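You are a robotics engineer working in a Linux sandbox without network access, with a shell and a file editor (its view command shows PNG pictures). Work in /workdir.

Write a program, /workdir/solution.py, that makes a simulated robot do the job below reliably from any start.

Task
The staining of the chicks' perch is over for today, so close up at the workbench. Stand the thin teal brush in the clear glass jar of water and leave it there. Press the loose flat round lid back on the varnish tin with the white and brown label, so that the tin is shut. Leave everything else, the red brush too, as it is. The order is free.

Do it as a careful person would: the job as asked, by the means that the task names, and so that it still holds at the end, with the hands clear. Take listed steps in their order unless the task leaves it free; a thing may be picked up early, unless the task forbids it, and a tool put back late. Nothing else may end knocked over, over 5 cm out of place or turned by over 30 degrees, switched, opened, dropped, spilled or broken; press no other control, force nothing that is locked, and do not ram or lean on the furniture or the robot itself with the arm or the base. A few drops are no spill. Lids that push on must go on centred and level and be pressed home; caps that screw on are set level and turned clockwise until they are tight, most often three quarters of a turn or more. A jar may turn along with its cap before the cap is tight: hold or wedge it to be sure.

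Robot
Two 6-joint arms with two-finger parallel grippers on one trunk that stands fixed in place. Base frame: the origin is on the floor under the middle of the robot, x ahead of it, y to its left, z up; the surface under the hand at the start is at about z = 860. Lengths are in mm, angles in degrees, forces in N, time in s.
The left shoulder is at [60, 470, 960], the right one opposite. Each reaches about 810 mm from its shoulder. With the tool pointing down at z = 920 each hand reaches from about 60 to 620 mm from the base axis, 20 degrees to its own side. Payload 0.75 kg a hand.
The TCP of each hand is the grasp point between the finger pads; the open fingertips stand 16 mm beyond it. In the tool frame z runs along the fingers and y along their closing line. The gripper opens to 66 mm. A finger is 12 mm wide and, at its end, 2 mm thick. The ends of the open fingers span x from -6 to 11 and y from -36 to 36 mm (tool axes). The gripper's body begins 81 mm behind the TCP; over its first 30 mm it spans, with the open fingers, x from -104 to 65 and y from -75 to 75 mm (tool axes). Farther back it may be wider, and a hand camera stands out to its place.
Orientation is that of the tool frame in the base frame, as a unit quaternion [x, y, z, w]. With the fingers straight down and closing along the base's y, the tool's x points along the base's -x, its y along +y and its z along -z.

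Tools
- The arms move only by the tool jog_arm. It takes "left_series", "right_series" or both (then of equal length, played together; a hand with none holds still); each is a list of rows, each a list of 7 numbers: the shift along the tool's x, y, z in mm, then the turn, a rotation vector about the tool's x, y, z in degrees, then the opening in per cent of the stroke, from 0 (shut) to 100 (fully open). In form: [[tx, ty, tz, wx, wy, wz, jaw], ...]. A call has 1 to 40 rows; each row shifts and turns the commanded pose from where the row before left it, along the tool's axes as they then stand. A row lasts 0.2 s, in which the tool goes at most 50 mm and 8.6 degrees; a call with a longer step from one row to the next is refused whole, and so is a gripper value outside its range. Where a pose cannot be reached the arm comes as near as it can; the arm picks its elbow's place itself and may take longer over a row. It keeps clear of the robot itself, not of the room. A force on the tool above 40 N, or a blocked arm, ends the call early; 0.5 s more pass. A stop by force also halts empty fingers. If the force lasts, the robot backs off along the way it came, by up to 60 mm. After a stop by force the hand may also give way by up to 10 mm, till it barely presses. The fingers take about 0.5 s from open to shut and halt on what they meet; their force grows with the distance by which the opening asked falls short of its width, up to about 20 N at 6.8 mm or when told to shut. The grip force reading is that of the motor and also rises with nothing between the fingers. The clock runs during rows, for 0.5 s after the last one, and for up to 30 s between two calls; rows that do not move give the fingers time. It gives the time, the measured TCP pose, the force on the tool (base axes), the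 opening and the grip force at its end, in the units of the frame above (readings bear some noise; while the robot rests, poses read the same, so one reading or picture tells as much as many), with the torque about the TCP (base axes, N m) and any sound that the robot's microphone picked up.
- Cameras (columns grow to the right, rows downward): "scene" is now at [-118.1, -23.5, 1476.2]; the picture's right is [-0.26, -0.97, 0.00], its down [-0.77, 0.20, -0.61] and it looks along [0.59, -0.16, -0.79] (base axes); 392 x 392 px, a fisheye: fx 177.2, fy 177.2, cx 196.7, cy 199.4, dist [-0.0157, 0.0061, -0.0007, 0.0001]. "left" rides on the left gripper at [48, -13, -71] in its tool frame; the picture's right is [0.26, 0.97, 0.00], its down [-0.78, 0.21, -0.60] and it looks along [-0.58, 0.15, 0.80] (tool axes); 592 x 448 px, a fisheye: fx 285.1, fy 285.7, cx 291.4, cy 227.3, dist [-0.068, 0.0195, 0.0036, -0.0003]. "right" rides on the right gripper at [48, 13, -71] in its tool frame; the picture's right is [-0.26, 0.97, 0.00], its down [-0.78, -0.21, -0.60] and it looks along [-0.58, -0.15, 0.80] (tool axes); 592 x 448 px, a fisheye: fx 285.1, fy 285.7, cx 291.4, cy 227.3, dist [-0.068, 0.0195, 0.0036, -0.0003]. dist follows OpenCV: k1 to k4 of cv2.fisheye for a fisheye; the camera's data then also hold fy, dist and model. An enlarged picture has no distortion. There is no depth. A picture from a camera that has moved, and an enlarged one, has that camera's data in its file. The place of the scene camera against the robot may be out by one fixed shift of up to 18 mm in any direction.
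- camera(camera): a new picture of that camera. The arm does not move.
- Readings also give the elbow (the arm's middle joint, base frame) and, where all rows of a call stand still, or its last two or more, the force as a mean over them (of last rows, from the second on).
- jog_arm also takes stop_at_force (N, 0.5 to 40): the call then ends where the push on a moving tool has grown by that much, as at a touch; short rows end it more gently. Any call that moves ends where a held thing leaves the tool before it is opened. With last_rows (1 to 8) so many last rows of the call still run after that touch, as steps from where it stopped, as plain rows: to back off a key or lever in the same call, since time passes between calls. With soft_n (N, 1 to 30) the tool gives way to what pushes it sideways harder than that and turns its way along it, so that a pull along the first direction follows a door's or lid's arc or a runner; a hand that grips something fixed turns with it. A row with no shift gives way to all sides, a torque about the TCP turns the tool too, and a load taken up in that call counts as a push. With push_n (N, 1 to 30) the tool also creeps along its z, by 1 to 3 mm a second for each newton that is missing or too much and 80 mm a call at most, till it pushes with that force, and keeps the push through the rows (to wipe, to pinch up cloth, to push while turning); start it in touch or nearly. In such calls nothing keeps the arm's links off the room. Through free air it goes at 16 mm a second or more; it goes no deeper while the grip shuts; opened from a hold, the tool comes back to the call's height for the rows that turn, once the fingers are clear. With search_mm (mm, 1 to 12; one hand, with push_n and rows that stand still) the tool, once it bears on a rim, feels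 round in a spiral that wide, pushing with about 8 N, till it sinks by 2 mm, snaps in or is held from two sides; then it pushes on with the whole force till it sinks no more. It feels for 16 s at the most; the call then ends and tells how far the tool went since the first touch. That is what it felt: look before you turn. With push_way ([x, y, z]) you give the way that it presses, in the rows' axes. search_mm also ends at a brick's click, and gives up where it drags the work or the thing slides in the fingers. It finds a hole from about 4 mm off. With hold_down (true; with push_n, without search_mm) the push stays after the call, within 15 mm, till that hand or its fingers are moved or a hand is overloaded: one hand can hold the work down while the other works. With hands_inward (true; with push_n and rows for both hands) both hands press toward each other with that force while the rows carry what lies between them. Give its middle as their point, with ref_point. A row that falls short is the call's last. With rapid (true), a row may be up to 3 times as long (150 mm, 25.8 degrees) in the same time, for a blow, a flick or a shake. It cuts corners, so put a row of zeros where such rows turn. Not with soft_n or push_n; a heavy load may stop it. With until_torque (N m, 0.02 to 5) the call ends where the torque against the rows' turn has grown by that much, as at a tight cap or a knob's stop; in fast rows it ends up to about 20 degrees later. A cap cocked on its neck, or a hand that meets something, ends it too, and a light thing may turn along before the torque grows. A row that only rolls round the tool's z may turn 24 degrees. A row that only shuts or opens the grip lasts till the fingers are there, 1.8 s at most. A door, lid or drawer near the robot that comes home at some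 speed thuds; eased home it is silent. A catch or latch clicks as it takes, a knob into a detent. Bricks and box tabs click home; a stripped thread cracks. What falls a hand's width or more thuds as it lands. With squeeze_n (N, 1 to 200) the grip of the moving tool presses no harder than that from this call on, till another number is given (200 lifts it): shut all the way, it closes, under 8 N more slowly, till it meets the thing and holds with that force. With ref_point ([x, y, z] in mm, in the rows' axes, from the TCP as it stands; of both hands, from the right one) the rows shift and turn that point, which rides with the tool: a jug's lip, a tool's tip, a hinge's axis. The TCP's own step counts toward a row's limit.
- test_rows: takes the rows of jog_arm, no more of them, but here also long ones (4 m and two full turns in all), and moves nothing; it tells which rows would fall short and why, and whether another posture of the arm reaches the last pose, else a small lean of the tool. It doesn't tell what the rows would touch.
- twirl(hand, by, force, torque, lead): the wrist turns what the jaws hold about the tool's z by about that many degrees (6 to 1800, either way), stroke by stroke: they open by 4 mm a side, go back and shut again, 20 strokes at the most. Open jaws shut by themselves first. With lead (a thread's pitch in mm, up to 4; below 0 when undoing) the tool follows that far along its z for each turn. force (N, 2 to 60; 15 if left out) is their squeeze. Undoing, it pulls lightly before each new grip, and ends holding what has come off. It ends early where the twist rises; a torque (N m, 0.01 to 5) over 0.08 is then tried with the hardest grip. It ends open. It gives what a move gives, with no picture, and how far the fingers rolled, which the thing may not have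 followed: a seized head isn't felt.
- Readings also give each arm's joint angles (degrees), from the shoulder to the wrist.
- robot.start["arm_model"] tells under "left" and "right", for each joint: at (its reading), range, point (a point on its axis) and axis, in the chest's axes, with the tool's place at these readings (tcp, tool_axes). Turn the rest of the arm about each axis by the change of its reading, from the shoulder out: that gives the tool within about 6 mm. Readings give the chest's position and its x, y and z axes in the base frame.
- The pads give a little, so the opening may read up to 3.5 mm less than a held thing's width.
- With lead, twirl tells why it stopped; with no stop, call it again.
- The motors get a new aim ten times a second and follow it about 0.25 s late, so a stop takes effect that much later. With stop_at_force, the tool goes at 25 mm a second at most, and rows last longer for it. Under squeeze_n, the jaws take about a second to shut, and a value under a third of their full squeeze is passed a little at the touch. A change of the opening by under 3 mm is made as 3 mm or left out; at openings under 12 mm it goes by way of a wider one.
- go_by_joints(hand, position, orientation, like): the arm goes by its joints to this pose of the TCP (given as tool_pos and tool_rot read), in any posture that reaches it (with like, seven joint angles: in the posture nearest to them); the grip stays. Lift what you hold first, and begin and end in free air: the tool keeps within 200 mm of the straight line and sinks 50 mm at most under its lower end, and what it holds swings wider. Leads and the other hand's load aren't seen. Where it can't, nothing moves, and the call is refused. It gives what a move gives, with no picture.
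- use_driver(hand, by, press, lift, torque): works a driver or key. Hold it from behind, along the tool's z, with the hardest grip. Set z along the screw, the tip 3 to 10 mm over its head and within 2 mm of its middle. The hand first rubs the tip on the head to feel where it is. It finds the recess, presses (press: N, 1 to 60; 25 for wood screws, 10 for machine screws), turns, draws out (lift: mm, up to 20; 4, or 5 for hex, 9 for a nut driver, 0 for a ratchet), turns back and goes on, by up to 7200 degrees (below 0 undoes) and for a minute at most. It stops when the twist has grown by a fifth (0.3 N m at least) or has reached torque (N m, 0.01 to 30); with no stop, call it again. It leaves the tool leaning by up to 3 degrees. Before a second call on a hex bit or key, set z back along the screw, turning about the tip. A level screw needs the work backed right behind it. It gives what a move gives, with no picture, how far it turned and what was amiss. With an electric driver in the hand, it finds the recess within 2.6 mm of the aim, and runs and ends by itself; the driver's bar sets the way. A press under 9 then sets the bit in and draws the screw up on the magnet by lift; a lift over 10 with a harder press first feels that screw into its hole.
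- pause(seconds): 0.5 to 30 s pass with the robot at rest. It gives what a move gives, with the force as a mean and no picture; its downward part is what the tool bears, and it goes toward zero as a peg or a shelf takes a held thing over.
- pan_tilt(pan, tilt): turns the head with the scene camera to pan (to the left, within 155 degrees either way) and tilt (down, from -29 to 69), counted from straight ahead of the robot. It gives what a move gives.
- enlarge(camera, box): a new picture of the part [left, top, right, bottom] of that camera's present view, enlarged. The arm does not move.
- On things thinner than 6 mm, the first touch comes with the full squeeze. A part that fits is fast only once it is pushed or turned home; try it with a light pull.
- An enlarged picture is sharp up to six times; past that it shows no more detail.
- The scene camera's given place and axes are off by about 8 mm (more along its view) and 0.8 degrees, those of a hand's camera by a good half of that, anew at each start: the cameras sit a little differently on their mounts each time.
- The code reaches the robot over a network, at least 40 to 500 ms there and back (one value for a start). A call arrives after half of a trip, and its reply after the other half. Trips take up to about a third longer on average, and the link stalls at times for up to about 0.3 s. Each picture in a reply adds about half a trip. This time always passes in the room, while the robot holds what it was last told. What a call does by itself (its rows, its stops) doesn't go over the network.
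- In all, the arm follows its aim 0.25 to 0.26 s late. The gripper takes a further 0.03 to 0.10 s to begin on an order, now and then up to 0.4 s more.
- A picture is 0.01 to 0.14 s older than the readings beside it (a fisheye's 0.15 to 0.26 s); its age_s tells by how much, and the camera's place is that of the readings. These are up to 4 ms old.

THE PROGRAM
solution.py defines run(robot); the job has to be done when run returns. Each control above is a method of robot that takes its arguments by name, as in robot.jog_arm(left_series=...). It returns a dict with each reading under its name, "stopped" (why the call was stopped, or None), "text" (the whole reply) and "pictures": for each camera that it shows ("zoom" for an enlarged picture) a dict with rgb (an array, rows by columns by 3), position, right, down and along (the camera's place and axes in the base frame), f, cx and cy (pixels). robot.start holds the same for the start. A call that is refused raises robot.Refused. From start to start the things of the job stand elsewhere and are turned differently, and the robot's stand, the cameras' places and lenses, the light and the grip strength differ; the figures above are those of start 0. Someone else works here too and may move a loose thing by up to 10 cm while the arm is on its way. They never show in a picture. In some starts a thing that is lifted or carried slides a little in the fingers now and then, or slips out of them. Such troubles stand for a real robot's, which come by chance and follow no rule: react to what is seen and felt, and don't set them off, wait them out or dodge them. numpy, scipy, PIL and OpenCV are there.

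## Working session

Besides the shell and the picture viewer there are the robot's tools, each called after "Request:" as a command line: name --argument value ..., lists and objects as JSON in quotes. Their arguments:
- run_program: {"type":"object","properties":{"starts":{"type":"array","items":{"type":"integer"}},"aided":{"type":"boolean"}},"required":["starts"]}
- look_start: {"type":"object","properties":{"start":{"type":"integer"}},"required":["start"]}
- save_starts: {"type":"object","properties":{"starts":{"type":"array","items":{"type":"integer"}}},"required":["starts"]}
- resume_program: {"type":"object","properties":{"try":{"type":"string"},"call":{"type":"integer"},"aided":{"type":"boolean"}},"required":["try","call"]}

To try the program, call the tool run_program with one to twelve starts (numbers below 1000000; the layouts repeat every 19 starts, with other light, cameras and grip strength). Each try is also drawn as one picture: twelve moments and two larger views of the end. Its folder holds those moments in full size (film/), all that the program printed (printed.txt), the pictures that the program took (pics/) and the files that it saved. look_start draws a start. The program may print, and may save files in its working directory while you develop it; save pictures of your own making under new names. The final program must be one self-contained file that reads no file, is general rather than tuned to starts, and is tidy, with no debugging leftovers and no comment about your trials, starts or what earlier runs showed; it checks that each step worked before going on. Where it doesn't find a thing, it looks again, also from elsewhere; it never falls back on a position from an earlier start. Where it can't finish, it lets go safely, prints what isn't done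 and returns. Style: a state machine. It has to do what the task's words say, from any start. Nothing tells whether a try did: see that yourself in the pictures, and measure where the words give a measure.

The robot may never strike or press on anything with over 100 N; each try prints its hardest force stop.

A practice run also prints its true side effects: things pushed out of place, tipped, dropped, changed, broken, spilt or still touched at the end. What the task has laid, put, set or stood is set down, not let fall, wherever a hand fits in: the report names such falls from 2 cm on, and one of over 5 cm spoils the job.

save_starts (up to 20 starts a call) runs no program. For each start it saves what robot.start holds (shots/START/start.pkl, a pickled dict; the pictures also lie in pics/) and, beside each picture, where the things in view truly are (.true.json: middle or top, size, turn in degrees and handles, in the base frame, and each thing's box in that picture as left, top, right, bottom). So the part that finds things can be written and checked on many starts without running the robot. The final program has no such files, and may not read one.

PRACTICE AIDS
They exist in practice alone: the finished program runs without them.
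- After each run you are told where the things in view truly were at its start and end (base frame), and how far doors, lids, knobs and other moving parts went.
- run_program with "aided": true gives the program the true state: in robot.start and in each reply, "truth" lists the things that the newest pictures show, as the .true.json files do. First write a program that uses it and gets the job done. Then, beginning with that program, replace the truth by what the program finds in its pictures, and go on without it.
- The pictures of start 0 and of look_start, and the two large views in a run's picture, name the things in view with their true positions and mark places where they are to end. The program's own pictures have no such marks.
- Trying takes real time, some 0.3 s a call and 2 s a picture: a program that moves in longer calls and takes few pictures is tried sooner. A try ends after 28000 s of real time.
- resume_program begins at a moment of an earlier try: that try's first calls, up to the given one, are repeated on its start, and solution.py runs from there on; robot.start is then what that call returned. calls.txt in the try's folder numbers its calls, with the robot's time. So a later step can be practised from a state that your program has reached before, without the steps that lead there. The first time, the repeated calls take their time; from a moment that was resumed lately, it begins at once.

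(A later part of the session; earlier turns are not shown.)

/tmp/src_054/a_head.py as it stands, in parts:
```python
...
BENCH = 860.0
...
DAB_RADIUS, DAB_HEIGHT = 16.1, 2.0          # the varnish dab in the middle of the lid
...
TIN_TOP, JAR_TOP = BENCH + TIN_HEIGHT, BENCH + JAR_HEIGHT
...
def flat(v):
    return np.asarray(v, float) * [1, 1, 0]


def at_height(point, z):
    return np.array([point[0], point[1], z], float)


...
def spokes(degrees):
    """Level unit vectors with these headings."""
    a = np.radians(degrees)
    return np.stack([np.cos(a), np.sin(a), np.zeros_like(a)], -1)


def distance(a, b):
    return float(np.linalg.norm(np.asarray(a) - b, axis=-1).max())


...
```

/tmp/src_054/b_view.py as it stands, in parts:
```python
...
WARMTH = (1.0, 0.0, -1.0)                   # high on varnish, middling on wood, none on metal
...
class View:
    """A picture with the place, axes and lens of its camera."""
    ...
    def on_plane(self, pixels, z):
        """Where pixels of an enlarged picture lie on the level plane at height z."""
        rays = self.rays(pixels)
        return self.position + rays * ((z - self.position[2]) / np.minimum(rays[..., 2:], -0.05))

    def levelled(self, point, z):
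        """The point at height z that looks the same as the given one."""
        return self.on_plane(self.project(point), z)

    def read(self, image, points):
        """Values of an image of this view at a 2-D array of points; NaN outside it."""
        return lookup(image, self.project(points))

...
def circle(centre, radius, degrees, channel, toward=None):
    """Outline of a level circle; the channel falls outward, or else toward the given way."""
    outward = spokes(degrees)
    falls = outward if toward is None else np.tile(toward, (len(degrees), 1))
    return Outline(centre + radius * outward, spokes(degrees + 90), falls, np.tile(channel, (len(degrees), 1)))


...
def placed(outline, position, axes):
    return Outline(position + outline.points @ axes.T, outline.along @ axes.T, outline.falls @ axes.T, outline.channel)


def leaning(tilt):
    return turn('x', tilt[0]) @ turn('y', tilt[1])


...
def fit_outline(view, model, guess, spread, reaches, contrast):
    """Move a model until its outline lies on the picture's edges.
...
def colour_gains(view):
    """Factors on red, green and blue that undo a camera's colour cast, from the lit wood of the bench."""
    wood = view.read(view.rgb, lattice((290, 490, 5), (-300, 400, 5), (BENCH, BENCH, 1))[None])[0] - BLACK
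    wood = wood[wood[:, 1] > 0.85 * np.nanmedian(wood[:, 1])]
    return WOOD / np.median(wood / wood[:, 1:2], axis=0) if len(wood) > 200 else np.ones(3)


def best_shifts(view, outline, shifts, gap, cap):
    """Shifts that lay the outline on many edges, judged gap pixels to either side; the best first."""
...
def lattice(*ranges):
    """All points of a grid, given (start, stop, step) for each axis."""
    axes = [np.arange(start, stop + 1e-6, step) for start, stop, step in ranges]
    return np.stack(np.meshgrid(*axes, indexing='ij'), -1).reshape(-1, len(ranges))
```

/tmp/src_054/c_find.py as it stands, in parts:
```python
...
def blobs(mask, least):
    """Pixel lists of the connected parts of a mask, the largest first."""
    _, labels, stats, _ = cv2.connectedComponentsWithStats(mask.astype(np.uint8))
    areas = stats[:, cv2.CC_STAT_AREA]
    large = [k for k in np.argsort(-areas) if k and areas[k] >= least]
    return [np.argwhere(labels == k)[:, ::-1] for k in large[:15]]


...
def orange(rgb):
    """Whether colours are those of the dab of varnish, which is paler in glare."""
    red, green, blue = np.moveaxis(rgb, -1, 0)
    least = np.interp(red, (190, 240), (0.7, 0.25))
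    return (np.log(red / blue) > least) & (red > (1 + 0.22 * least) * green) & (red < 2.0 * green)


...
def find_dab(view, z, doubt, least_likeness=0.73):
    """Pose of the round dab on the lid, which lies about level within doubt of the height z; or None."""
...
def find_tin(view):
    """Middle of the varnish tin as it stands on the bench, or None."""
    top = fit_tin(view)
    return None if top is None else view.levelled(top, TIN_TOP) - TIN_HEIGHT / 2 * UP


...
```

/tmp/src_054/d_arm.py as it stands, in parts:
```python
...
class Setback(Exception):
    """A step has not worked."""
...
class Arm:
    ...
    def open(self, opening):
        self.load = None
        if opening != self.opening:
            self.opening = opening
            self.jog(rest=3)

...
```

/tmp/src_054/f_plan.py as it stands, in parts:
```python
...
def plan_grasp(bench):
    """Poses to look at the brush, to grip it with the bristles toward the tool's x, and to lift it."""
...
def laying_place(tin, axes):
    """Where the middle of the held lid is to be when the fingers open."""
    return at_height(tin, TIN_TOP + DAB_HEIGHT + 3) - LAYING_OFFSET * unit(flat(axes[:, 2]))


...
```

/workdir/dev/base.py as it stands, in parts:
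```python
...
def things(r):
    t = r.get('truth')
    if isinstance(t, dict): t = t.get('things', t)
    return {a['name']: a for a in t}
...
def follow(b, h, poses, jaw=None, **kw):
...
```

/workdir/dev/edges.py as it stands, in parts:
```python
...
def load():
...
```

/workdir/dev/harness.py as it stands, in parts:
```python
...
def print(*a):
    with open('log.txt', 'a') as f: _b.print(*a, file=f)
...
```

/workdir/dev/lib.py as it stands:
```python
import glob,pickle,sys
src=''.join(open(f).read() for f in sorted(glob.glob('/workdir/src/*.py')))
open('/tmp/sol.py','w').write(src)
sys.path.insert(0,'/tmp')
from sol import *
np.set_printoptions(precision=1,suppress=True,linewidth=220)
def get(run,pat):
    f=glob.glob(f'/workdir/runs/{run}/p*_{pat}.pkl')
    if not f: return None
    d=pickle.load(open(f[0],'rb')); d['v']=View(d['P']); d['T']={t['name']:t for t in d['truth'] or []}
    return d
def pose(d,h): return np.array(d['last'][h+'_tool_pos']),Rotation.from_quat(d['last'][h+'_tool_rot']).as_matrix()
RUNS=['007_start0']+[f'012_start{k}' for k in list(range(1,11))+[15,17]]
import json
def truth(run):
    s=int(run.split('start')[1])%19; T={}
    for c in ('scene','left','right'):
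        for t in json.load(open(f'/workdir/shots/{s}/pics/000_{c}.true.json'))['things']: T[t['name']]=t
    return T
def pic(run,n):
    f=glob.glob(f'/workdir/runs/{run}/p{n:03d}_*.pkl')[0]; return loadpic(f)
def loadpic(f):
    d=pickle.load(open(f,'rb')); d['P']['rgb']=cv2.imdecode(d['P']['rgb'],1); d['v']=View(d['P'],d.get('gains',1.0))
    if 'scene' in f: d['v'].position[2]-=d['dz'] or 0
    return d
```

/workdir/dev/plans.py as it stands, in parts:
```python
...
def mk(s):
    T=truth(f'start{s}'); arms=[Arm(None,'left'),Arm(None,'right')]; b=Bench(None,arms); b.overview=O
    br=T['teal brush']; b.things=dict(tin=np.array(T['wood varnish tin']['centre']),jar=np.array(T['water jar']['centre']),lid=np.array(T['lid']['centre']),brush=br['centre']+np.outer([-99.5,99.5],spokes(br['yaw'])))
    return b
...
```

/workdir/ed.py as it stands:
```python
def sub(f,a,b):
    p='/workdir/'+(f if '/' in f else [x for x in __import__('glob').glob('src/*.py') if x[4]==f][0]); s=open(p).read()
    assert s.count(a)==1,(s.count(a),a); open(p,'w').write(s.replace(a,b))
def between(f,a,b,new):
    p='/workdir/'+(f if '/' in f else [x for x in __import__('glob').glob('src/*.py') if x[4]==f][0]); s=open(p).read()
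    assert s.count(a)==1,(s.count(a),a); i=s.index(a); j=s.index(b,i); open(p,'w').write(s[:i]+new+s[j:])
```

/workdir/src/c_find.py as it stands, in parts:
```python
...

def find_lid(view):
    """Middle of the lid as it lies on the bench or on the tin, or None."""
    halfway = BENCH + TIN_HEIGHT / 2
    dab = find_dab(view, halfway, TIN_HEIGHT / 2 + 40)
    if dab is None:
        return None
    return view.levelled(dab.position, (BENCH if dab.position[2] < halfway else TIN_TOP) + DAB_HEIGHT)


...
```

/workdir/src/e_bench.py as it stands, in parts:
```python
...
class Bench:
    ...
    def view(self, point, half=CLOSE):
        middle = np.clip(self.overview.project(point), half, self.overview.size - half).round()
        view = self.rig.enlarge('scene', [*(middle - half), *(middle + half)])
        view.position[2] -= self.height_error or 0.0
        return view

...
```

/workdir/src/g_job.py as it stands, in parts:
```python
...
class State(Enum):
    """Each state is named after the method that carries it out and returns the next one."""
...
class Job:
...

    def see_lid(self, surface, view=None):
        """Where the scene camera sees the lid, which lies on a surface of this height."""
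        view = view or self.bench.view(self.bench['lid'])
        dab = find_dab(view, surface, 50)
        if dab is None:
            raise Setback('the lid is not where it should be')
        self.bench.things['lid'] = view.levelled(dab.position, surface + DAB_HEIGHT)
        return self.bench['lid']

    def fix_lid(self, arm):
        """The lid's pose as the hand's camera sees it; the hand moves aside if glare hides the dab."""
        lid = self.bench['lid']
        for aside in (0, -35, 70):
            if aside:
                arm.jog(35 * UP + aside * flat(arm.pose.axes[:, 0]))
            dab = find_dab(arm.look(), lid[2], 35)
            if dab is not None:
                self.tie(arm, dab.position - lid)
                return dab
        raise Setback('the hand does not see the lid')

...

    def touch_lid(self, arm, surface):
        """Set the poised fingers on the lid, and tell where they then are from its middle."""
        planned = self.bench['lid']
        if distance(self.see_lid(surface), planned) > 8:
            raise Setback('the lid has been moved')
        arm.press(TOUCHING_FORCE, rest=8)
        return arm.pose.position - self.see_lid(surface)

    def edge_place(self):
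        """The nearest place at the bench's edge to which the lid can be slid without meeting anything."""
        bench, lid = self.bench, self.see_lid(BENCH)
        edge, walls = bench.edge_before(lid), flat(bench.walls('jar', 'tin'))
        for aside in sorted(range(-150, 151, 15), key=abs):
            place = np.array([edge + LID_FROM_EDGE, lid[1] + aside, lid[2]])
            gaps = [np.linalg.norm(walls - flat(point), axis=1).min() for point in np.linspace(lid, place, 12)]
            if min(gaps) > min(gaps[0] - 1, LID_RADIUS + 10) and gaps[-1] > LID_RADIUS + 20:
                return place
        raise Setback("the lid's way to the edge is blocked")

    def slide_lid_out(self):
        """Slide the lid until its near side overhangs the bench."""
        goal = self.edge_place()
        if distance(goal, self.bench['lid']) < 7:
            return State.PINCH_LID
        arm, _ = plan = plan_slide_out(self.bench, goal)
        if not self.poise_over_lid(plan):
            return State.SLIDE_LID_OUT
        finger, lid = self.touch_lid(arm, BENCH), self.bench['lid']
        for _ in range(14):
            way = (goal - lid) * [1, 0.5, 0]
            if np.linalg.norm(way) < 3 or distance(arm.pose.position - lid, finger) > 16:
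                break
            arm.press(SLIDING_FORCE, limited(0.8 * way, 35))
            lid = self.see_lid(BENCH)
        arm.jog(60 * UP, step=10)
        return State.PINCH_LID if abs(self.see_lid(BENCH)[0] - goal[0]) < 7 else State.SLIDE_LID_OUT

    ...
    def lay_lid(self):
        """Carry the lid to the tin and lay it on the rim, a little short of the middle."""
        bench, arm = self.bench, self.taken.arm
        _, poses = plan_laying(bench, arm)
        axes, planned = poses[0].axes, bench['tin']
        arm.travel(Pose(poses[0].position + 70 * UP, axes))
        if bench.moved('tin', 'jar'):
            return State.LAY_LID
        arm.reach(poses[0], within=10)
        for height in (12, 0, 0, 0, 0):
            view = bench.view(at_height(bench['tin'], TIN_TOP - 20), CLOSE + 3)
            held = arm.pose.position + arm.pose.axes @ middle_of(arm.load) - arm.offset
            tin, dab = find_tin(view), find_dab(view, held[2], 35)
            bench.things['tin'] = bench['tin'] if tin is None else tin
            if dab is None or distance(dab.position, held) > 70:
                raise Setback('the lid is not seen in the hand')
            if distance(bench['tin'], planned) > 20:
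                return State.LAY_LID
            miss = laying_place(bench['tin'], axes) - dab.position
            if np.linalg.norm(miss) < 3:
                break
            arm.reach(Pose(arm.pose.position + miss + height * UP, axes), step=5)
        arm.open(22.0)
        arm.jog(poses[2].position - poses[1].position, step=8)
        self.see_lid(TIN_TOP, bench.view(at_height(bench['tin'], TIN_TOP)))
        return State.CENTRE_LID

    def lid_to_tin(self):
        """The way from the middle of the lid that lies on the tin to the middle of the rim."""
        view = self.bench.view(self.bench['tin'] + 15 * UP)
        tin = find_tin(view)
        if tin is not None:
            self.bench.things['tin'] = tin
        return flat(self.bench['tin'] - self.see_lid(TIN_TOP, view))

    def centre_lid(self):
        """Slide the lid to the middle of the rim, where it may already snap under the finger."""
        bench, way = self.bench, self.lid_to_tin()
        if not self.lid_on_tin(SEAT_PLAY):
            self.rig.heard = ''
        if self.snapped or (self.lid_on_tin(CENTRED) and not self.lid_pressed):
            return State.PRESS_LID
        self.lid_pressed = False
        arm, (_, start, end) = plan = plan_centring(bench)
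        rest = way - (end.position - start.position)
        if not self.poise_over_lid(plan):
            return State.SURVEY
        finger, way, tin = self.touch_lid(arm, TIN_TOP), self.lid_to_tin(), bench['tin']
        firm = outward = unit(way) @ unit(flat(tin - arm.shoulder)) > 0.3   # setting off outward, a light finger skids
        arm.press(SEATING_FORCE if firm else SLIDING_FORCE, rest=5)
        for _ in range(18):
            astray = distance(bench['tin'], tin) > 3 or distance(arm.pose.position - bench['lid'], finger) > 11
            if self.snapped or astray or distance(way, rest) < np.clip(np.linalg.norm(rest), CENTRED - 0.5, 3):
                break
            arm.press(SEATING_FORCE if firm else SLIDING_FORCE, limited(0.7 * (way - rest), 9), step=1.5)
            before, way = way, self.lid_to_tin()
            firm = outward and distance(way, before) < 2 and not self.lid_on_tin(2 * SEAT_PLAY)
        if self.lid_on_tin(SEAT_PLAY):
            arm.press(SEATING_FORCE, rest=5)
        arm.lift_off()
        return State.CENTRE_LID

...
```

View /workdir/v/a.png

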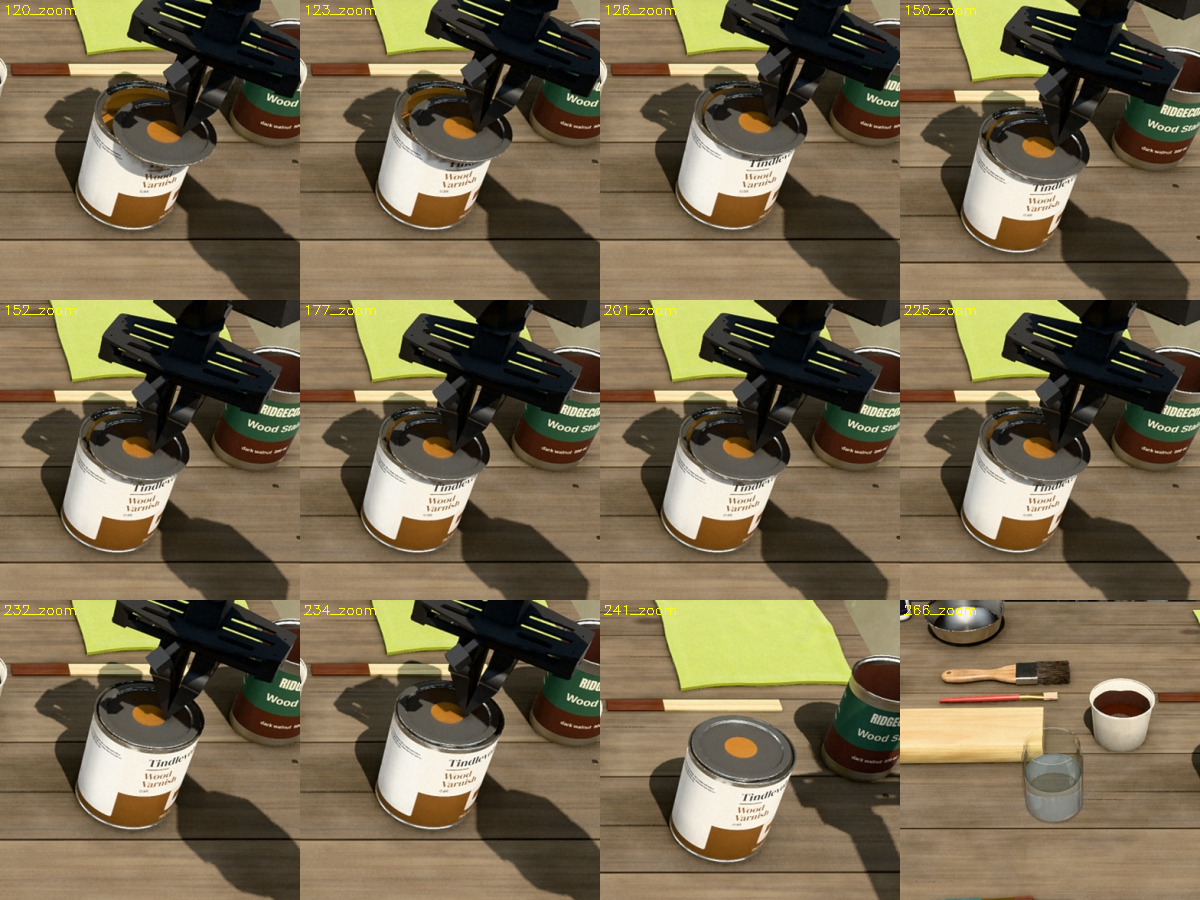

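```bash
cd /workdir && cat > dev/dabwhy.py <<'E'
import sys; sys.path.insert(0,'/workdir/dev')
from lib import *
import re
def png(run,n):
    d=f'/workdir/runs/{run}/pics/'
    def ld(b):
        P=json.load(open(d+b+'.json')); P['rgb']=cv2.imread(d+b+'.png')[...,::-1]; return P
    return View(ld(f'{n:03d}_zoom'),colour_gains(View(ld('000_scene'))))
def misses():
    out=[(f'216:{n}',png('056_start216',n)) for n in (120,123,126,150,152,177,201,225,232,234,241)]
    for d in sorted(glob.glob('/workdir/runs/0[4-9]*_*')):
        try: L=open(d+'/log.txt').read()
        except OSError: continue
        for m in re.finditer(r'#(\d+) pic scene enlarge<view<(?:lid_to_tin|see_lid).*\n(?: +find_tin.*\n)? +find_dab None',L):
            try: out.append((d[14:]+':'+m[1],loadpic(f'{d}/p{int(m[1]):03d}_scene.pkl')['v']))
            except OSError: pass
    return out
def why(view,z=TIN_TOP):
    o=[]
    for blob in blobs(cv2.morphologyEx(orange(view.rgb).astype(np.uint8), cv2.MORPH_OPEN, np.ones((5, 5))), 60):
        (x, y), radius = cv2.minEnclosingCircle(view.on_plane(blob, z)[:, :2].astype(np.float32))
        if 0.5 < radius / DAB_RADIUS < 2:
            guess=np.array([x,y,z]); degrees = np.arange(0.0, 360.0, 4.0)
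            def ring(x, radius=DAB_RADIUS): return placed(circle(np.zeros(3), radius, degrees, WARMTH), x[:3], leaning(x[3:]))
            reach = 0.3 * DAB_RADIUS * view.focal[0] / np.linalg.norm(guess - view.position)
            x, held = fit_outline(view, ring, [*guess, 0, 0], np.array([30, 30, 30, 3, 3]), (reach, reach / 2, 3), 0.18)
            colours = view.read(view.rgb, np.stack([ring(x, radius).points for radius in (6, 13, 20, 27, 34)]))
            signs = held, orange(colours[:2]), np.log(colours[2:]) @ WARMTH < 0.35
            o.append('r%.2f dz%.0f tilt%.0f signs %.2f %.2f %.2f at %s'%(radius/DAB_RADIUS,x[2]-z,np.linalg.norm(x[3:]),*[s.mean() for s in signs],view.levelled(x[:3],979)[:2]))
    return o
if __name__=='__main__':
    for k,v in misses(): print(k,find_dab(v,TIN_TOP,50) is not None,why(v),None if not k.startswith('216') else find_tin(v)[:2])
E
python dev/dabwhy.py | cut -c1-220
```

```text
216:120 True ['r1.12 dz9 tilt1 signs 0.93 1.00 0.79 at [ 480.2 -256.2]', 'r0.65 dz1 tilt15 signs 0.48 0.54 0.48 at [ 651.3 -445.2]', 'r0.65 dz-4 tilt3 signs 0.24 0.67 0.29 at [ 489.9 -386.4]'] [ 511.1 -248.6]
216:123 True ['r1.12 dz9 tilt1 signs 0.92 1.00 0.79 at [ 486.  -253.5]', 'r0.81 dz-4 tilt19 signs 0.60 0.94 0.28 at [ 497.8 -379.3]', 'r0.70 dz2 tilt15 signs 0.43 0.59 0.48 at [ 651.5 -445.1]'] [ 510.9 -248.6]
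216:126 False ['r1.75 dz1 tilt1 signs 0.94 1.00 0.79 at [ 494.9 -250.4]', 'r0.65 dz-3 tilt20 signs 0.59 0.94 0.26 at [ 497.2 -380.5]'] [ 511.  -248.6]
216:150 True ['r1.13 dz11 tilt1 signs 0.96 1.00 0.76 at [ 495.3 -250.6]', 'r0.90 dz67 tilt20 signs 0.70 0.68 0.77 at [ 527.9 -249.7]', 'r0.99 dz27 tilt31 signs 0.69 0.85 0.40 at [ 497.8 -389.1]'] [ 511.7 -248.3]
216:152 False ['r1.76 dz-160 tilt19 signs 0.73 1.00 0.42 at [ 504.5 -251.7]', 'r1.21 dz55 tilt26 signs 0.71 0.93 0.43 at [ 497.9 -384.1]'] [ 511.6 -248.2]
216:177 False ['r1.75 dz-165 tilt18 signs 0.73 1.00 0.39 at [ 504.  -252.5]', 'r0.99 dz4 tilt32 signs 0.63 0.86 0.42 at [ 498.  -389.9]'] [ 511.8 -248.2]
216:201 False ['r1.73 dz-18 tilt1 signs 0.86 1.00 0.77 at [ 494.9 -250.1]', 'r1.19 dz38 tilt27 signs 0.69 0.92 0.43 at [ 497.6 -385.1]'] [ 511.6 -248.2]
216:225 True ['r1.16 dz8 tilt1 signs 0.96 1.00 0.77 at [ 494.3 -251. ]', 'r0.74 dz-4 tilt11 signs 0.62 0.73 0.71 at [ 524.9 -250.9]', 'r0.74 dz-3 tilt33 signs 0.51 0.97 0.36 at [ 498.  -389.2]', 'r0.59 dz107 tilt22 signs
216:232 True ['r1.25 dz8 tilt2 signs 0.96 1.00 0.76 at [ 505.3 -246.3]', 'r0.62 dz95 tilt17 signs 0.62 0.54 0.85 at [ 534.9 -242.2]'] [ 511.5 -248.3]
216:234 False ['r1.70 dz6 tilt1 signs 0.96 1.00 0.75 at [ 509.6 -245.4]', 'r0.69 dz-4 tilt21 signs 0.54 0.83 0.24 at [ 497.4 -380.6]'] [ 511.7 -248.2]
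216:241 True ['r1.76 dz10 tilt25 signs 0.56 0.95 0.37 at [ 507.7 -347.7]', 'r1.04 dz14 tilt1 signs 1.00 1.00 1.00 at [ 510.5 -246.2]', 'r0.52 dz-2 tilt35 signs 0.29 0.53 0.08 at [ 499.6 -396.4]', 'r0.51 dz237 tilt24 sign
049_start122:113 False ['r1.92 dz125 tilt49 signs 0.41 0.20 0.67 at [433.8  27.5]', 'r1.02 dz-102 tilt13 signs 0.78 0.78 0.95 at [420.5  -7.2]', 'r0.61 dz-3 tilt30 signs 0.34 0.28 0.06 at [505.1 132.3]'] None
049_start122:114 False ['r1.92 dz127 tilt50 signs 0.41 0.20 0.66 at [433.7  27.4]', 'r1.02 dz-100 tilt12 signs 0.77 0.78 0.94 at [420.4  -7.1]', 'r0.61 dz-3 tilt30 signs 0.36 0.26 0.06 at [505.1 131.9]'] None
049_start122:115 False ['r1.92 dz130 tilt49 signs 0.41 0.20 0.68 at [433.8  27.2]', 'r1.02 dz-100 tilt12 signs 0.76 0.78 0.95 at [420.4  -7.1]', 'r0.61 dz-3 tilt30 signs 0.36 0.26 0.06 at [505.1 131.9]', 'r0.59 dz-5 tilt
049_start122:210 False ['r1.04 dz-89 tilt17 signs 0.77 1.00 0.93 at [412.1 -10.7]', 'r1.70 dz91 tilt49 signs 0.38 0.18 0.78 at [426.8  24.2]', 'r1.38 dz218 tilt5 signs 0.77 0.26 0.70 at [491.9  52.4]', 'r0.51 dz2 tilt0 s
050_start122:130 False ['r1.09 dz9 tilt1 signs 0.66 0.54 0.92 at [414.7 -14.7]', 'r0.50 dz2 tilt0 signs 0.12 0.24 0.06 at [517.6 127.4]'] None
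050_start122:131 False ['r1.07 dz15 tilt1 signs 0.66 0.54 0.92 at [414.7 -14.9]', 'r0.51 dz2 tilt0 signs 0.12 0.26 0.04 at [517.6 128.1]'] None
050_start122:155 False ['r1.05 dz1 tilt2 signs 0.71 0.51 0.97 at [414.9 -14.3]', 'r0.51 dz2 tilt0 signs 0.12 0.24 0.03 at [517.7 127.3]'] None
050_start122:174 False ['r1.70 dz156 tilt16 signs 0.70 0.60 0.71 at [492.8  59. ]', 'r1.07 dz-71 tilt8 signs 0.76 1.00 0.97 at [414.  -11.9]', 'r0.50 dz2 tilt0 signs 0.12 0.26 0.05 at [517.6 127.9]'] None
050_start122:258 False ['r2.00 dz170 tilt23 signs 0.49 0.59 0.47 at [297.   11.1]', 'r1.08 dz20 tilt2 signs 0.64 0.50 0.99 at [395.5 -12.3]', 'r0.61 dz3 tilt0 signs 0.12 0.36 0.02 at [517.3 130.7]'] None
050_start122:259 False ['r1.06 dz24 tilt2 signs 0.68 0.49 0.98 at [395.6 -12.5]', 'r0.64 dz3 tilt0 signs 0.16 0.39 0.04 at [517.  131.8]'] None
050_start122:261 False ['r1.07 dz7 tilt0 signs 0.66 0.52 0.99 at [399.4  -6.1]', 'r0.64 dz3 tilt0 signs 0.16 0.39 0.03 at [517.1 131.4]'] None
050_start122:262 False ['r1.98 dz171 tilt23 signs 0.50 0.59 0.50 at [297.2  11.4]', 'r1.07 dz0 tilt1 signs 0.66 0.52 0.98 at [399.6  -5.7]', 'r0.61 dz3 tilt0 signs 0.14 0.37 0.03 at [517.2 129.8]'] None
050_start122:264 False ['r1.06 dz13 tilt0 signs 0.67 0.52 0.99 at [395.1 -11.9]', 'r0.61 dz3 tilt0 signs 0.13 0.35 0.04 at [517.3 130. ]'] None
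050_start122:265 False ['r1.97 dz176 tilt24 signs 0.48 0.61 0.45 at [296.9  11.7]', 'r1.07 dz10 tilt1 signs 0.66 0.52 0.99 at [394.7 -12.3]', 'r0.63 dz3 tilt0 signs 0.16 0.39 0.03 at [517.  131.7]'] None
050_start122:287 False ['r1.06 dz11 tilt1 signs 0.66 0.51 0.99 at [395.4 -11.3]', 'r0.61 dz3 tilt0 signs 0.13 0.37 0.03 at [517.2 130.7]'] None
050_start122:288 False ['r1.06 dz14 tilt1 signs 0.64 0.51 0.98 at [395.1 -11.6]', 'r0.64 dz3 tilt0 signs 0.16 0.39 0.04 at [517.1 131.4]'] None
050_start122:291 False ['r1.06 dz13 tilt1 signs 0.66 0.51 0.99 at [400.2  -4.6]', 'r1.86 dz50 tilt40 signs 0.66 0.81 0.77 at [436.9  35.6]', 'r0.61 dz3 tilt0 signs 0.12 0.37 0.03 at [517.2 130.8]'] None
050_start122:293 False ['r2.00 dz170 tilt23 signs 0.49 0.59 0.48 at [296.9  11.5]', 'r1.06 dz17 tilt1 signs 0.63 0.51 0.99 at [395.5 -10.4]', 'r0.61 dz3 tilt0 signs 0.12 0.37 0.02 at [517.3 131.5]'] None
050_start122:294 False ['r1.97 dz173 tilt24 signs 0.49 0.61 0.47 at [296.8  12. ]', 'r1.05 dz9 tilt0 signs 0.66 0.52 0.98 at [395.  -10.4]', 'r0.63 dz3 tilt0 signs 0.16 0.38 0.03 at [517.  131.8]'] None
050_start122:313 False ['r1.97 dz171 tilt24 signs 0.49 0.61 0.47 at [296.8  12. ]', 'r1.05 dz30 tilt2 signs 0.61 0.55 0.99 at [395.3 -11. ]', 'r0.63 dz3 tilt0 signs 0.16 0.39 0.04 at [517.1 131.3]'] None
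050_start122:315 False ['r1.98 dz170 tilt23 signs 0.48 0.60 0.49 at [296.7  11.5]', 'r1.06 dz12 tilt2 signs 0.67 0.52 0.99 at [396.4 -10. ]', 'r0.63 dz3 tilt0 signs 0.14 0.39 0.03 at [517.1 131.5]'] None
050_start122:316 False ['r1.07 dz15 tilt2 signs 0.66 0.51 0.99 at [396.4 -10. ]', 'r0.61 dz3 tilt0 signs 0.11 0.36 0.03 at [517.4 131.3]'] None
050_start122:318 False ['r1.98 dz171 tilt23 signs 0.48 0.60 0.48 at [297.   11.6]', 'r1.06 dz13 tilt1 signs 0.67 0.52 0.98 at [402.1  -2.5]', 'r1.32 dz-57 tilt40 signs 0.79 0.89 0.81 at [442.4  34.6]', 'r0.61 dz3 tilt0 s
050_start122:319 False ['r1.98 dz172 tilt24 signs 0.47 0.59 0.49 at [297.   11.5]', 'r1.08 dz9 tilt1 signs 0.61 0.53 0.98 at [401.6  -2.1]', 'r1.27 dz-1 tilt37 signs 0.68 0.85 0.90 at [444.2  32.1]', 'r0.61 dz3 tilt0 sig
050_start122:321 False ['r1.05 dz9 tilt1 signs 0.68 0.52 0.99 at [397.   -8.7]', 'r0.61 dz3 tilt0 signs 0.11 0.37 0.03 at [517.4 131.2]'] None
050_start122:322 False ['r1.05 dz6 tilt0 signs 0.67 0.52 0.99 at [396.7  -8.7]', 'r0.61 dz3 tilt0 signs 0.13 0.33 0.04 at [517.3 130.1]'] None
050_start122:343 False ['r1.06 dz52 tilt5 signs 0.70 0.68 0.99 at [404.5   0. ]', 'r1.16 dz20 tilt79 signs 0.50 0.53 0.75 at [490.7  70. ]', 'r0.61 dz3 tilt0 signs 0.12 0.36 0.03 at [517.4 130.4]', 'r0.78 dz1 tilt3 signs
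050_start122:345 False ['r2.00 dz172 tilt24 signs 0.47 0.60 0.47 at [297.1  11.7]', 'r1.06 dz51 tilt4 signs 0.66 0.68 0.99 at [399.1  -7.1]', 'r1.34 dz-37 tilt58 signs 0.67 0.52 0.83 at [486.7  65.7]', 'r0.61 dz3 tilt0 s
052_start179:98 False ['r1.02 dz-91 tilt11 signs 0.87 1.00 0.98 at [439.2 -26.9]', 'r1.24 dz234 tilt15 signs 0.53 0.62 0.81 at [517.1  23.9]', 'r0.61 dz3 tilt0 signs 0.17 0.35 0.33 at [531.4 111.2]', 'r0.63 dz-2 tilt28 s
053_start129:125 False ['r1.05 dz-96 tilt12 signs 0.87 1.00 0.97 at [ 471.7 -128.6]', 'r0.70 dz60 tilt16 signs 0.43 0.47 0.89 at [ 488.  -216.1]'] None
053_start132:47 False ['r1.09 dz250 tilt0 signs 0.23 0.08 0.64 at [ 132.5 -158.8]', 'r0.95 dz145 tilt0 signs 0.17 0.11 0.64 at [126.2   2.6]'] None
053_start191:101 False ['r1.69 dz106 tilt38 signs 0.58 0.79 0.89 at [400.2  45.6]', 'r1.45 dz308 tilt29 signs 0.51 0.67 0.56 at [510.4 -61.1]', 'r1.21 dz11 tilt40 signs 0.21 0.27 0.90 at [298.8  67.1]', 'r0.84 dz116 tilt
053_start198:97 False ['r1.00 dz-70 tilt9 signs 0.88 1.00 1.00 at [412.5 -20.3]', 'r1.55 dz-127 tilt21 signs 0.39 0.42 0.79 at [415.9  25.1]', 'r0.93 dz-110 tilt17 signs 0.78 0.92 0.74 at [464.2   6.4]', 'r0.64 dz-10 til
```

```bash
cd /workdir && python - <<'E'
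from ed import *
sub('c','''def find_lid(view):
''','''def follow_dab(view, near):
    """Middle of a dab that lies level near this point and at its height, even if partly hidden or shaded; or None."""
    def ring(x, radius=DAB_RADIUS):
        return circle(at_height(x, near[2]), radius, np.arange(0.0, 360.0, 4.0), WARMTH)

    guess = near + next(best_shifts(view, ring(near), lattice((-40, 40, 1), (-40, 40, 1), (0, 0, 1)), 2.5, 0.5))
    x, held = fit_outline(view, ring, guess[:2], 10.0, (2, 2), 0.18)
    filled = orange(view.read(view.rgb, ring(x, 0.7 * DAB_RADIUS).points[None]))
    return at_height(x, near[2]) if np.mean(held & filled) > 0.4 else None


def find_lid(view):
''')
E
cat > dev/follow.py <<'E'
import sys; sys.path.insert(0,'/workdir/dev')
from dabwhy import *
from multiprocessing import Pool
def score(view,near):
    def ring(x, radius=DAB_RADIUS): return circle(at_height(x, near[2]), radius, np.arange(0.0, 360.0, 4.0), WARMTH)
    guess = near + next(best_shifts(view, ring(near), lattice((-40, 40, 1), (-40, 40, 1), (0, 0, 1)), 2.5, 0.5))
    x, held = fit_outline(view, ring, guess[:2], 10.0, (2, 2), 0.18)
    filled = orange(view.read(view.rgb, ring(x, 0.7 * DAB_RADIUS).points[None]))
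    return at_height(x, near[2]), np.mean(held & filled)
def one(d):
    try: L=open(d+'/log.txt').read()
    except OSError: return []
    out=[]
    for m in re.finditer(r'#(\d+) pic scene enlarge<view<(lid_to_tin|see_lid|gauge_camera)',L):
        try: D=loadpic(f'{d}/p{int(m[1]):03d}_scene.pkl')
        except OSError: continue
        v=D['v']; T=D['T']
        if m[2]=='gauge_camera':
            t=find_tin(v)
            if t is not None: out.append((d[14:],m[1],'neg',max(score(v,at_height(t,979)+s)[1] for s in ([0,0,0],[-40,0,0],[-70,0,-117])),None,None)); 
            continue
        z=979. if T['lid'][2]>930 else 862.
        if abs(T['lid'][2]-z)>6: continue
        a=find_dab(v,z,50); a=None if a is None else v.levelled(a.position,z)
        b,s=score(v,at_height(T['lid'],z) if a is None else a+[9,-7,0])
        t=find_tin(v) if z>900 else None
        e=None
        if t is not None:
            tr=np.array(T['lid'][:2])-T['tin'][:2]; e=[np.nan if p is None else np.linalg.norm((p-t)[:2]-tr) for p in (a,b)]
        out.append((d[14:],m[1],'pos',s,None if a is None else distance(a,b),e))
    return out
if __name__=='__main__':
    R=sum(Pool(2).map(one,sorted(glob.glob('/workdir/runs/05[1-7]_*'))),[]); pickle.dump(R,open('/tmp/follow.pkl','wb'))
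    P=[r for r in R if r[2]=='pos']; N=[r for r in R if r[2]=='neg']
    f=lambda a,q=(0,1,5,50,95,99,100): np.nanpercentile(a,q).round(2).tolist()
    print(len(P),'score',f([r[3] for r in P]),'neg',len(N),f([r[3] for r in N]))
    print('diff',f([r[4] for r in P if r[4] is not None]))
    E=np.array([r[5] for r in P if r[5]]); print('err free',f(E[:,0]),'fixed',f(E[:,1]))
    for r in P:
        if r[4] is None or r[4]>1 or r[3]<.5: print(r[:2],round(r[3],2),r[4] and round(r[4],1),r[5] and np.round(r[5],1))
    for k,v in misses()[:11]: print(k,score(v,np.array([495,-250,979.])))
E
time python dev/follow.py | cut -c1-200 | tail -50
```

```text
multiprocessing.pool.RemoteTraceback: 
"""
Traceback (most recent call last):
  File "/workdir/dev/follow.py", line 22, in one
    z=979. if T['lid'][2]>930 else 862.
              ~^^^^^^^
KeyError: 'lid'
"""

The above exception was the direct cause of the following exception:

Traceback (most recent call last):
  File "/workdir/dev/follow.py", line 33, in <module>
    R=sum(Pool(2).map(one,sorted(glob.glob('/workdir/runs/05[1-7]_*'))),[]); pickle.dump(R,open('/tmp/follow.pkl','wb'))
          ~~~~~~~~~~~^^^^^^^^^^^^^^^^^^^^^^^^^^^^^^^^^^^^^^^^^^^^^^^^^^
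KeyError: 'lid'

real	0m30.419s
user	0m54.322s
sys	0m5.136s
```

```bash
cd /workdir && python - <<'E'
from ed import *
sub('dev/follow.py',"""        z=979. if""","""        if 'lid' not in T: continue
        z=979. if""")
E
time python dev/follow.py | cut -c1-200 | tail -50
```

```text
776 score [0.0, 0.71, 0.76, 0.99, 1.0, 1.0, 1.0] neg 43 [0.22, 0.22, 0.23, 0.34, 0.46, 0.48, 0.49]
diff [0.0, 0.0, 0.01, 0.08, 0.63, 0.83, 1.59]
err free [0.05, 0.1, 0.19, 0.63, 1.34, 1.69, 5.01] fixed [0.04, 0.09, 0.16, 0.58, 1.18, 1.59, 5.06]
('051_start134', '132') 0.72 1.2 [1.4 0.2]
('052_start179', '94') 0.71 1.6 [2.2 0.6]
('052_start179', '98') 0.74 None [nan 2.4]
('053_start129', '125') 0.7 1.2 [1.1 0.3]
('053_start132', '47') 0.0 None None
('053_start179', '101') 0.76 1.1 [1.5 0.4]
('053_start179', '107') 0.72 1.1 [1.2 1. ]
('053_start191', '101') 0.83 None [nan 0.7]
216:120 (array([ 480.2, -256.2,  979. ]), np.float64(0.9444444444444444))
216:123 (array([ 485.9, -253.5,  979. ]), np.float64(0.9222222222222223))
216:126 (array([ 494.5, -250.5,  979. ]), np.float64(0.9444444444444444))
216:150 (array([ 495.3, -250.5,  979. ]), np.float64(0.9888888888888889))
216:152 (array([ 495.2, -250.5,  979. ]), np.float64(0.8777777777777778))
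216:177 (array([ 495.1, -250.7,  979. ]), np.float64(0.8888888888888888))
216:201 (array([ 494.5, -250.8,  979. ]), np.float64(0.8777777777777778))
216:225 (array([ 494.3, -251.1,  979. ]), np.float64(0.9777777777777777))
216:232 (array([ 505.5, -246.3,  979. ]), np.float64(0.9666666666666667))
216:234 (array([ 509.4, -245.4,  979. ]), np.float64(0.9777777777777777))
216:241 (array([ 510.3, -246.2,  979. ]), np.float64(1.0))
real	1m17.895s
user	2m10.469s
sys	0m10.745s
```

```bash
cd /workdir && python - <<'E'
from ed import *
sub('c','lattice((-40, 40, 1), (-40, 40, 1), (0, 0, 1)), 2.5, 0.5))','lattice((-45, 45, 1.5), (-45, 45, 1.5), (0, 0, 1)), 2.5, 0.5))')
sub('c','np.mean(held & filled) > 0.4 else','np.mean(held & filled) > 0.55 else')
between('g','    def see_lid(self, surface','    def fix_lid','''    def see_lid(self, view=None):
        """Where the scene camera sees the lid, which lies near its last place."""
        lid = follow_dab(view or self.bench.view(self.bench['lid']), self.bench['lid'])
        if lid is None:
            raise Setback('the lid is not where it should be')
        self.bench.things['lid'] = lid
        return lid

''')
sub('g','def touch_lid(self, arm, surface):','def touch_lid(self, arm):')
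sub('g',"""        self.see_lid(TIN_TOP, bench.view(at_height(bench['tin'], TIN_TOP)))
        return State.CENTRE_LID
""","""        bench.things['lid'] = at_height(laying_place(bench['tin'], axes), TIN_TOP + DAB_HEIGHT)
        self.see_lid()
        return State.CENTRE_LID
""")
import re
p='src/g_job.py'; s=open(p).read()
s=s.replace('see_lid(surface)','see_lid()').replace('see_lid(BENCH)','see_lid()').replace('see_lid(TIN_TOP, view)','see_lid(view)').replace('touch_lid(arm, BENCH)','touch_lid(arm)').replace('touch_lid(arm, TIN_TOP)','touch_lid(arm)')
open(p,'w').write(s)
E
grep -n "see_lid\|touch_lid" src/g_job.py | cut -c1-130; cat dev/plans2.py | head -40; python - <<'E'
import glob,re,numpy as np
seen={}
for d in sorted(glob.glob('/workdir/runs/0[3-9]*_*')):
    try: L=open(d+'/log.txt').read().splitlines()
    except OSError: continue
    T={}
    for l in L:
        for k,v in re.findall(r'(br|jar|tin|lid)=(\[.*?\])',l):
            v=np.array(eval(v))
            if k in T and np.linalg.norm(v[:2]-T[k][:2])>38 and abs(v[2]-T[k][2])<2 and v[2]<920 and (k!='br' or v[2]<867) and (k!='lid' or v[2]<864):
                gap=None
                if k=='br':
                    w=np.array([np.cos(np.radians(v[3])),np.sin(np.radians(v[3]))]); P=v[:2]+np.outer(np.linspace(-99,99,50),w)
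                    gap=[int(np.linalg.norm(P-T[n][:2],axis=1).min()-r) for n,r in (('jar',41),('tin',53))]+[int(P[:,0].min()),int(P[:,0].max())]
                seen[(d.split('start')[1],k)]=(int(np.linalg.norm(v[:2]-T[k][:2])),gap)
            T[k]=v
print(len(seen)); print(' '.join(f'{a}{b}:{v[0]}{v[1]}'.replace(', ',',') for (a,b),v in seen.items()))
E
```

```text
96:    def see_lid(self, view=None):
136:    def touch_lid(self, arm):
139:        if distance(self.see_lid(), planned) > 8:
142:        return arm.pose.position - self.see_lid()
146:        bench, lid = self.bench, self.see_lid()
163:        finger, lid = self.touch_lid(arm), self.bench['lid']
169:            lid = self.see_lid()
171:        return State.PINCH_LID if abs(self.see_lid()[0] - goal[0]) < 7 else State.SLIDE_LID_OUT
217:        self.see_lid()
226:        return flat(self.bench['tin'] - self.see_lid(view))
240:        finger, way, tin = self.touch_lid(arm), self.lid_to_tin(), bench['tin']
import sys,time; sys.path.insert(0,'/workdir/dev')
exec(open('/workdir/dev/plans.py').read().split('def allplans')[0])
for s in range(19):
    b=mk(s); g=b['lid'].copy(); g[0]-=61; o=[]
    p=plan_slide_out(b,g); o.append(p.arm.name[0]+' c%.0f/%.0f'%CR[0]); b.things['lid']=g
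    p=plan_pinch(b); p.arm.load=np.array([[0,0,49.5]]); p=plan_laying(b,p.arm); w=unit(flat(p.poses[0].axes[:,2])); o.append(f'way{heading(w):.0f}')
    for left in (29,38,47):
        b.things['lid']=at_height(b['tin'],979)-left*w; t=time.process_time()
        try:
            p=plan_centring(b); P=p.poses[1]; tip=P.position+P.axes@(FINGERTIP+[0,33*np.sign(P.axes[2,1]),0])-b['lid']
            o.append((d(p).replace(', ',',').replace(' dip62','') if left==29 else d(p)[:7])+f' ahead{tip@w:.0f} h{b.hidden(b["lid"],16,P,66):.0f}')
        except Setback: o.append('FAIL')
    print(s,*o,f'{time.process_time()-t:.1f}s',sep=' | ')
25
13br:82[122,253,253,290] 21br:54[32,224,254,365] 33br:53[151,521,235,432] 26br:77[122,344,322,325] 51br:100[50,276,416,419] 112br:71[103,304,228,269] 114br:55[62,381,350,350] 119br:82[62,236,278,315] 117br:64[102,164,264,275] 123br:53[80,218,301,384] 122br:67[178,312,212,401] 131br:69[125,229,244,281] 153br:84[118,241,214,349] 108br:75[120,337,346,383] 134br:53[12,140,235,378] 125br:58[62,289,298,417] 128br:55[51,421,269,466] 129br:57[131,28,277,470] 132br:77[87,232,257,292] 136br:71[16,186,334,359] 140br:78[80,222,334,337] 143br:62[200,425,277,474] 144br:81[163,389,324,435] 146br:71[120,259,257,288] 216br:82[111,223,301,308]
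```

```bash
cd /workdir && cat > dev/moved.py <<'E'
import sys,time; sys.path.insert(0,'/workdir/dev')
exec(open('/workdir/dev/plans.py').read().split('def allplans')[0])
from multiprocessing import Pool
def cases(s,n=30):
    rng=np.random.default_rng(s); b=mk(s); b.edge=b['lid'][0]-80; br=b['brush'].copy(); br[:,2]=865
    while n:
        new=br+rng.uniform(50,100)*spokes(rng.uniform(0,360)); P=np.linspace(*new,50)
        gap=min(np.linalg.norm(flat(P-b[k]),axis=1).min()-r for k,r in (('jar',41),('tin',53)))
        if gap>9 and P[:,0].min()>b.edge-15 and P[:,0].max()<b.edge+280:
            n-=1; b.things['brush']=new; yield b,gap
def one(s):
    out=[]
    for b,gap in cases(s):
        try: p=plan_grasp(b); out.append((s,gap,CR[0][1]))
        except Setback: out.append((s,gap,-1))
    return out
if __name__=='__main__':
    R=np.array(sum(Pool(2).map(one,range(19)),[]))
    print(len(R),'fail',np.mean(R[:,2]<0),'room<8',np.mean(R[:,2]<8),'room<12',np.mean(R[:,2]<12)); print(R[R[:,2]<0][:,:2].round().astype(int).tolist())
E
time python dev/moved.py
```

```text
570 fail 0.042105263157894736 room<8 0.12456140350877193 room<12 0.15263157894736842
[[1, 23], [1, 9], [1, 25], [1, 20], [1, 20], [3, 10], [3, 19], [5, 14], [5, 11], [12, 10], [12, 25], [14, 9], [15, 13], [15, 46], [15, 20], [15, 10], [15, 13], [15, 16], [15, 31], [15, 16], [15, 19], [15, 20], [15, 12], [15, 21]]
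real	0m8.250s
user	0m15.835s
sys	0m0.091s
```

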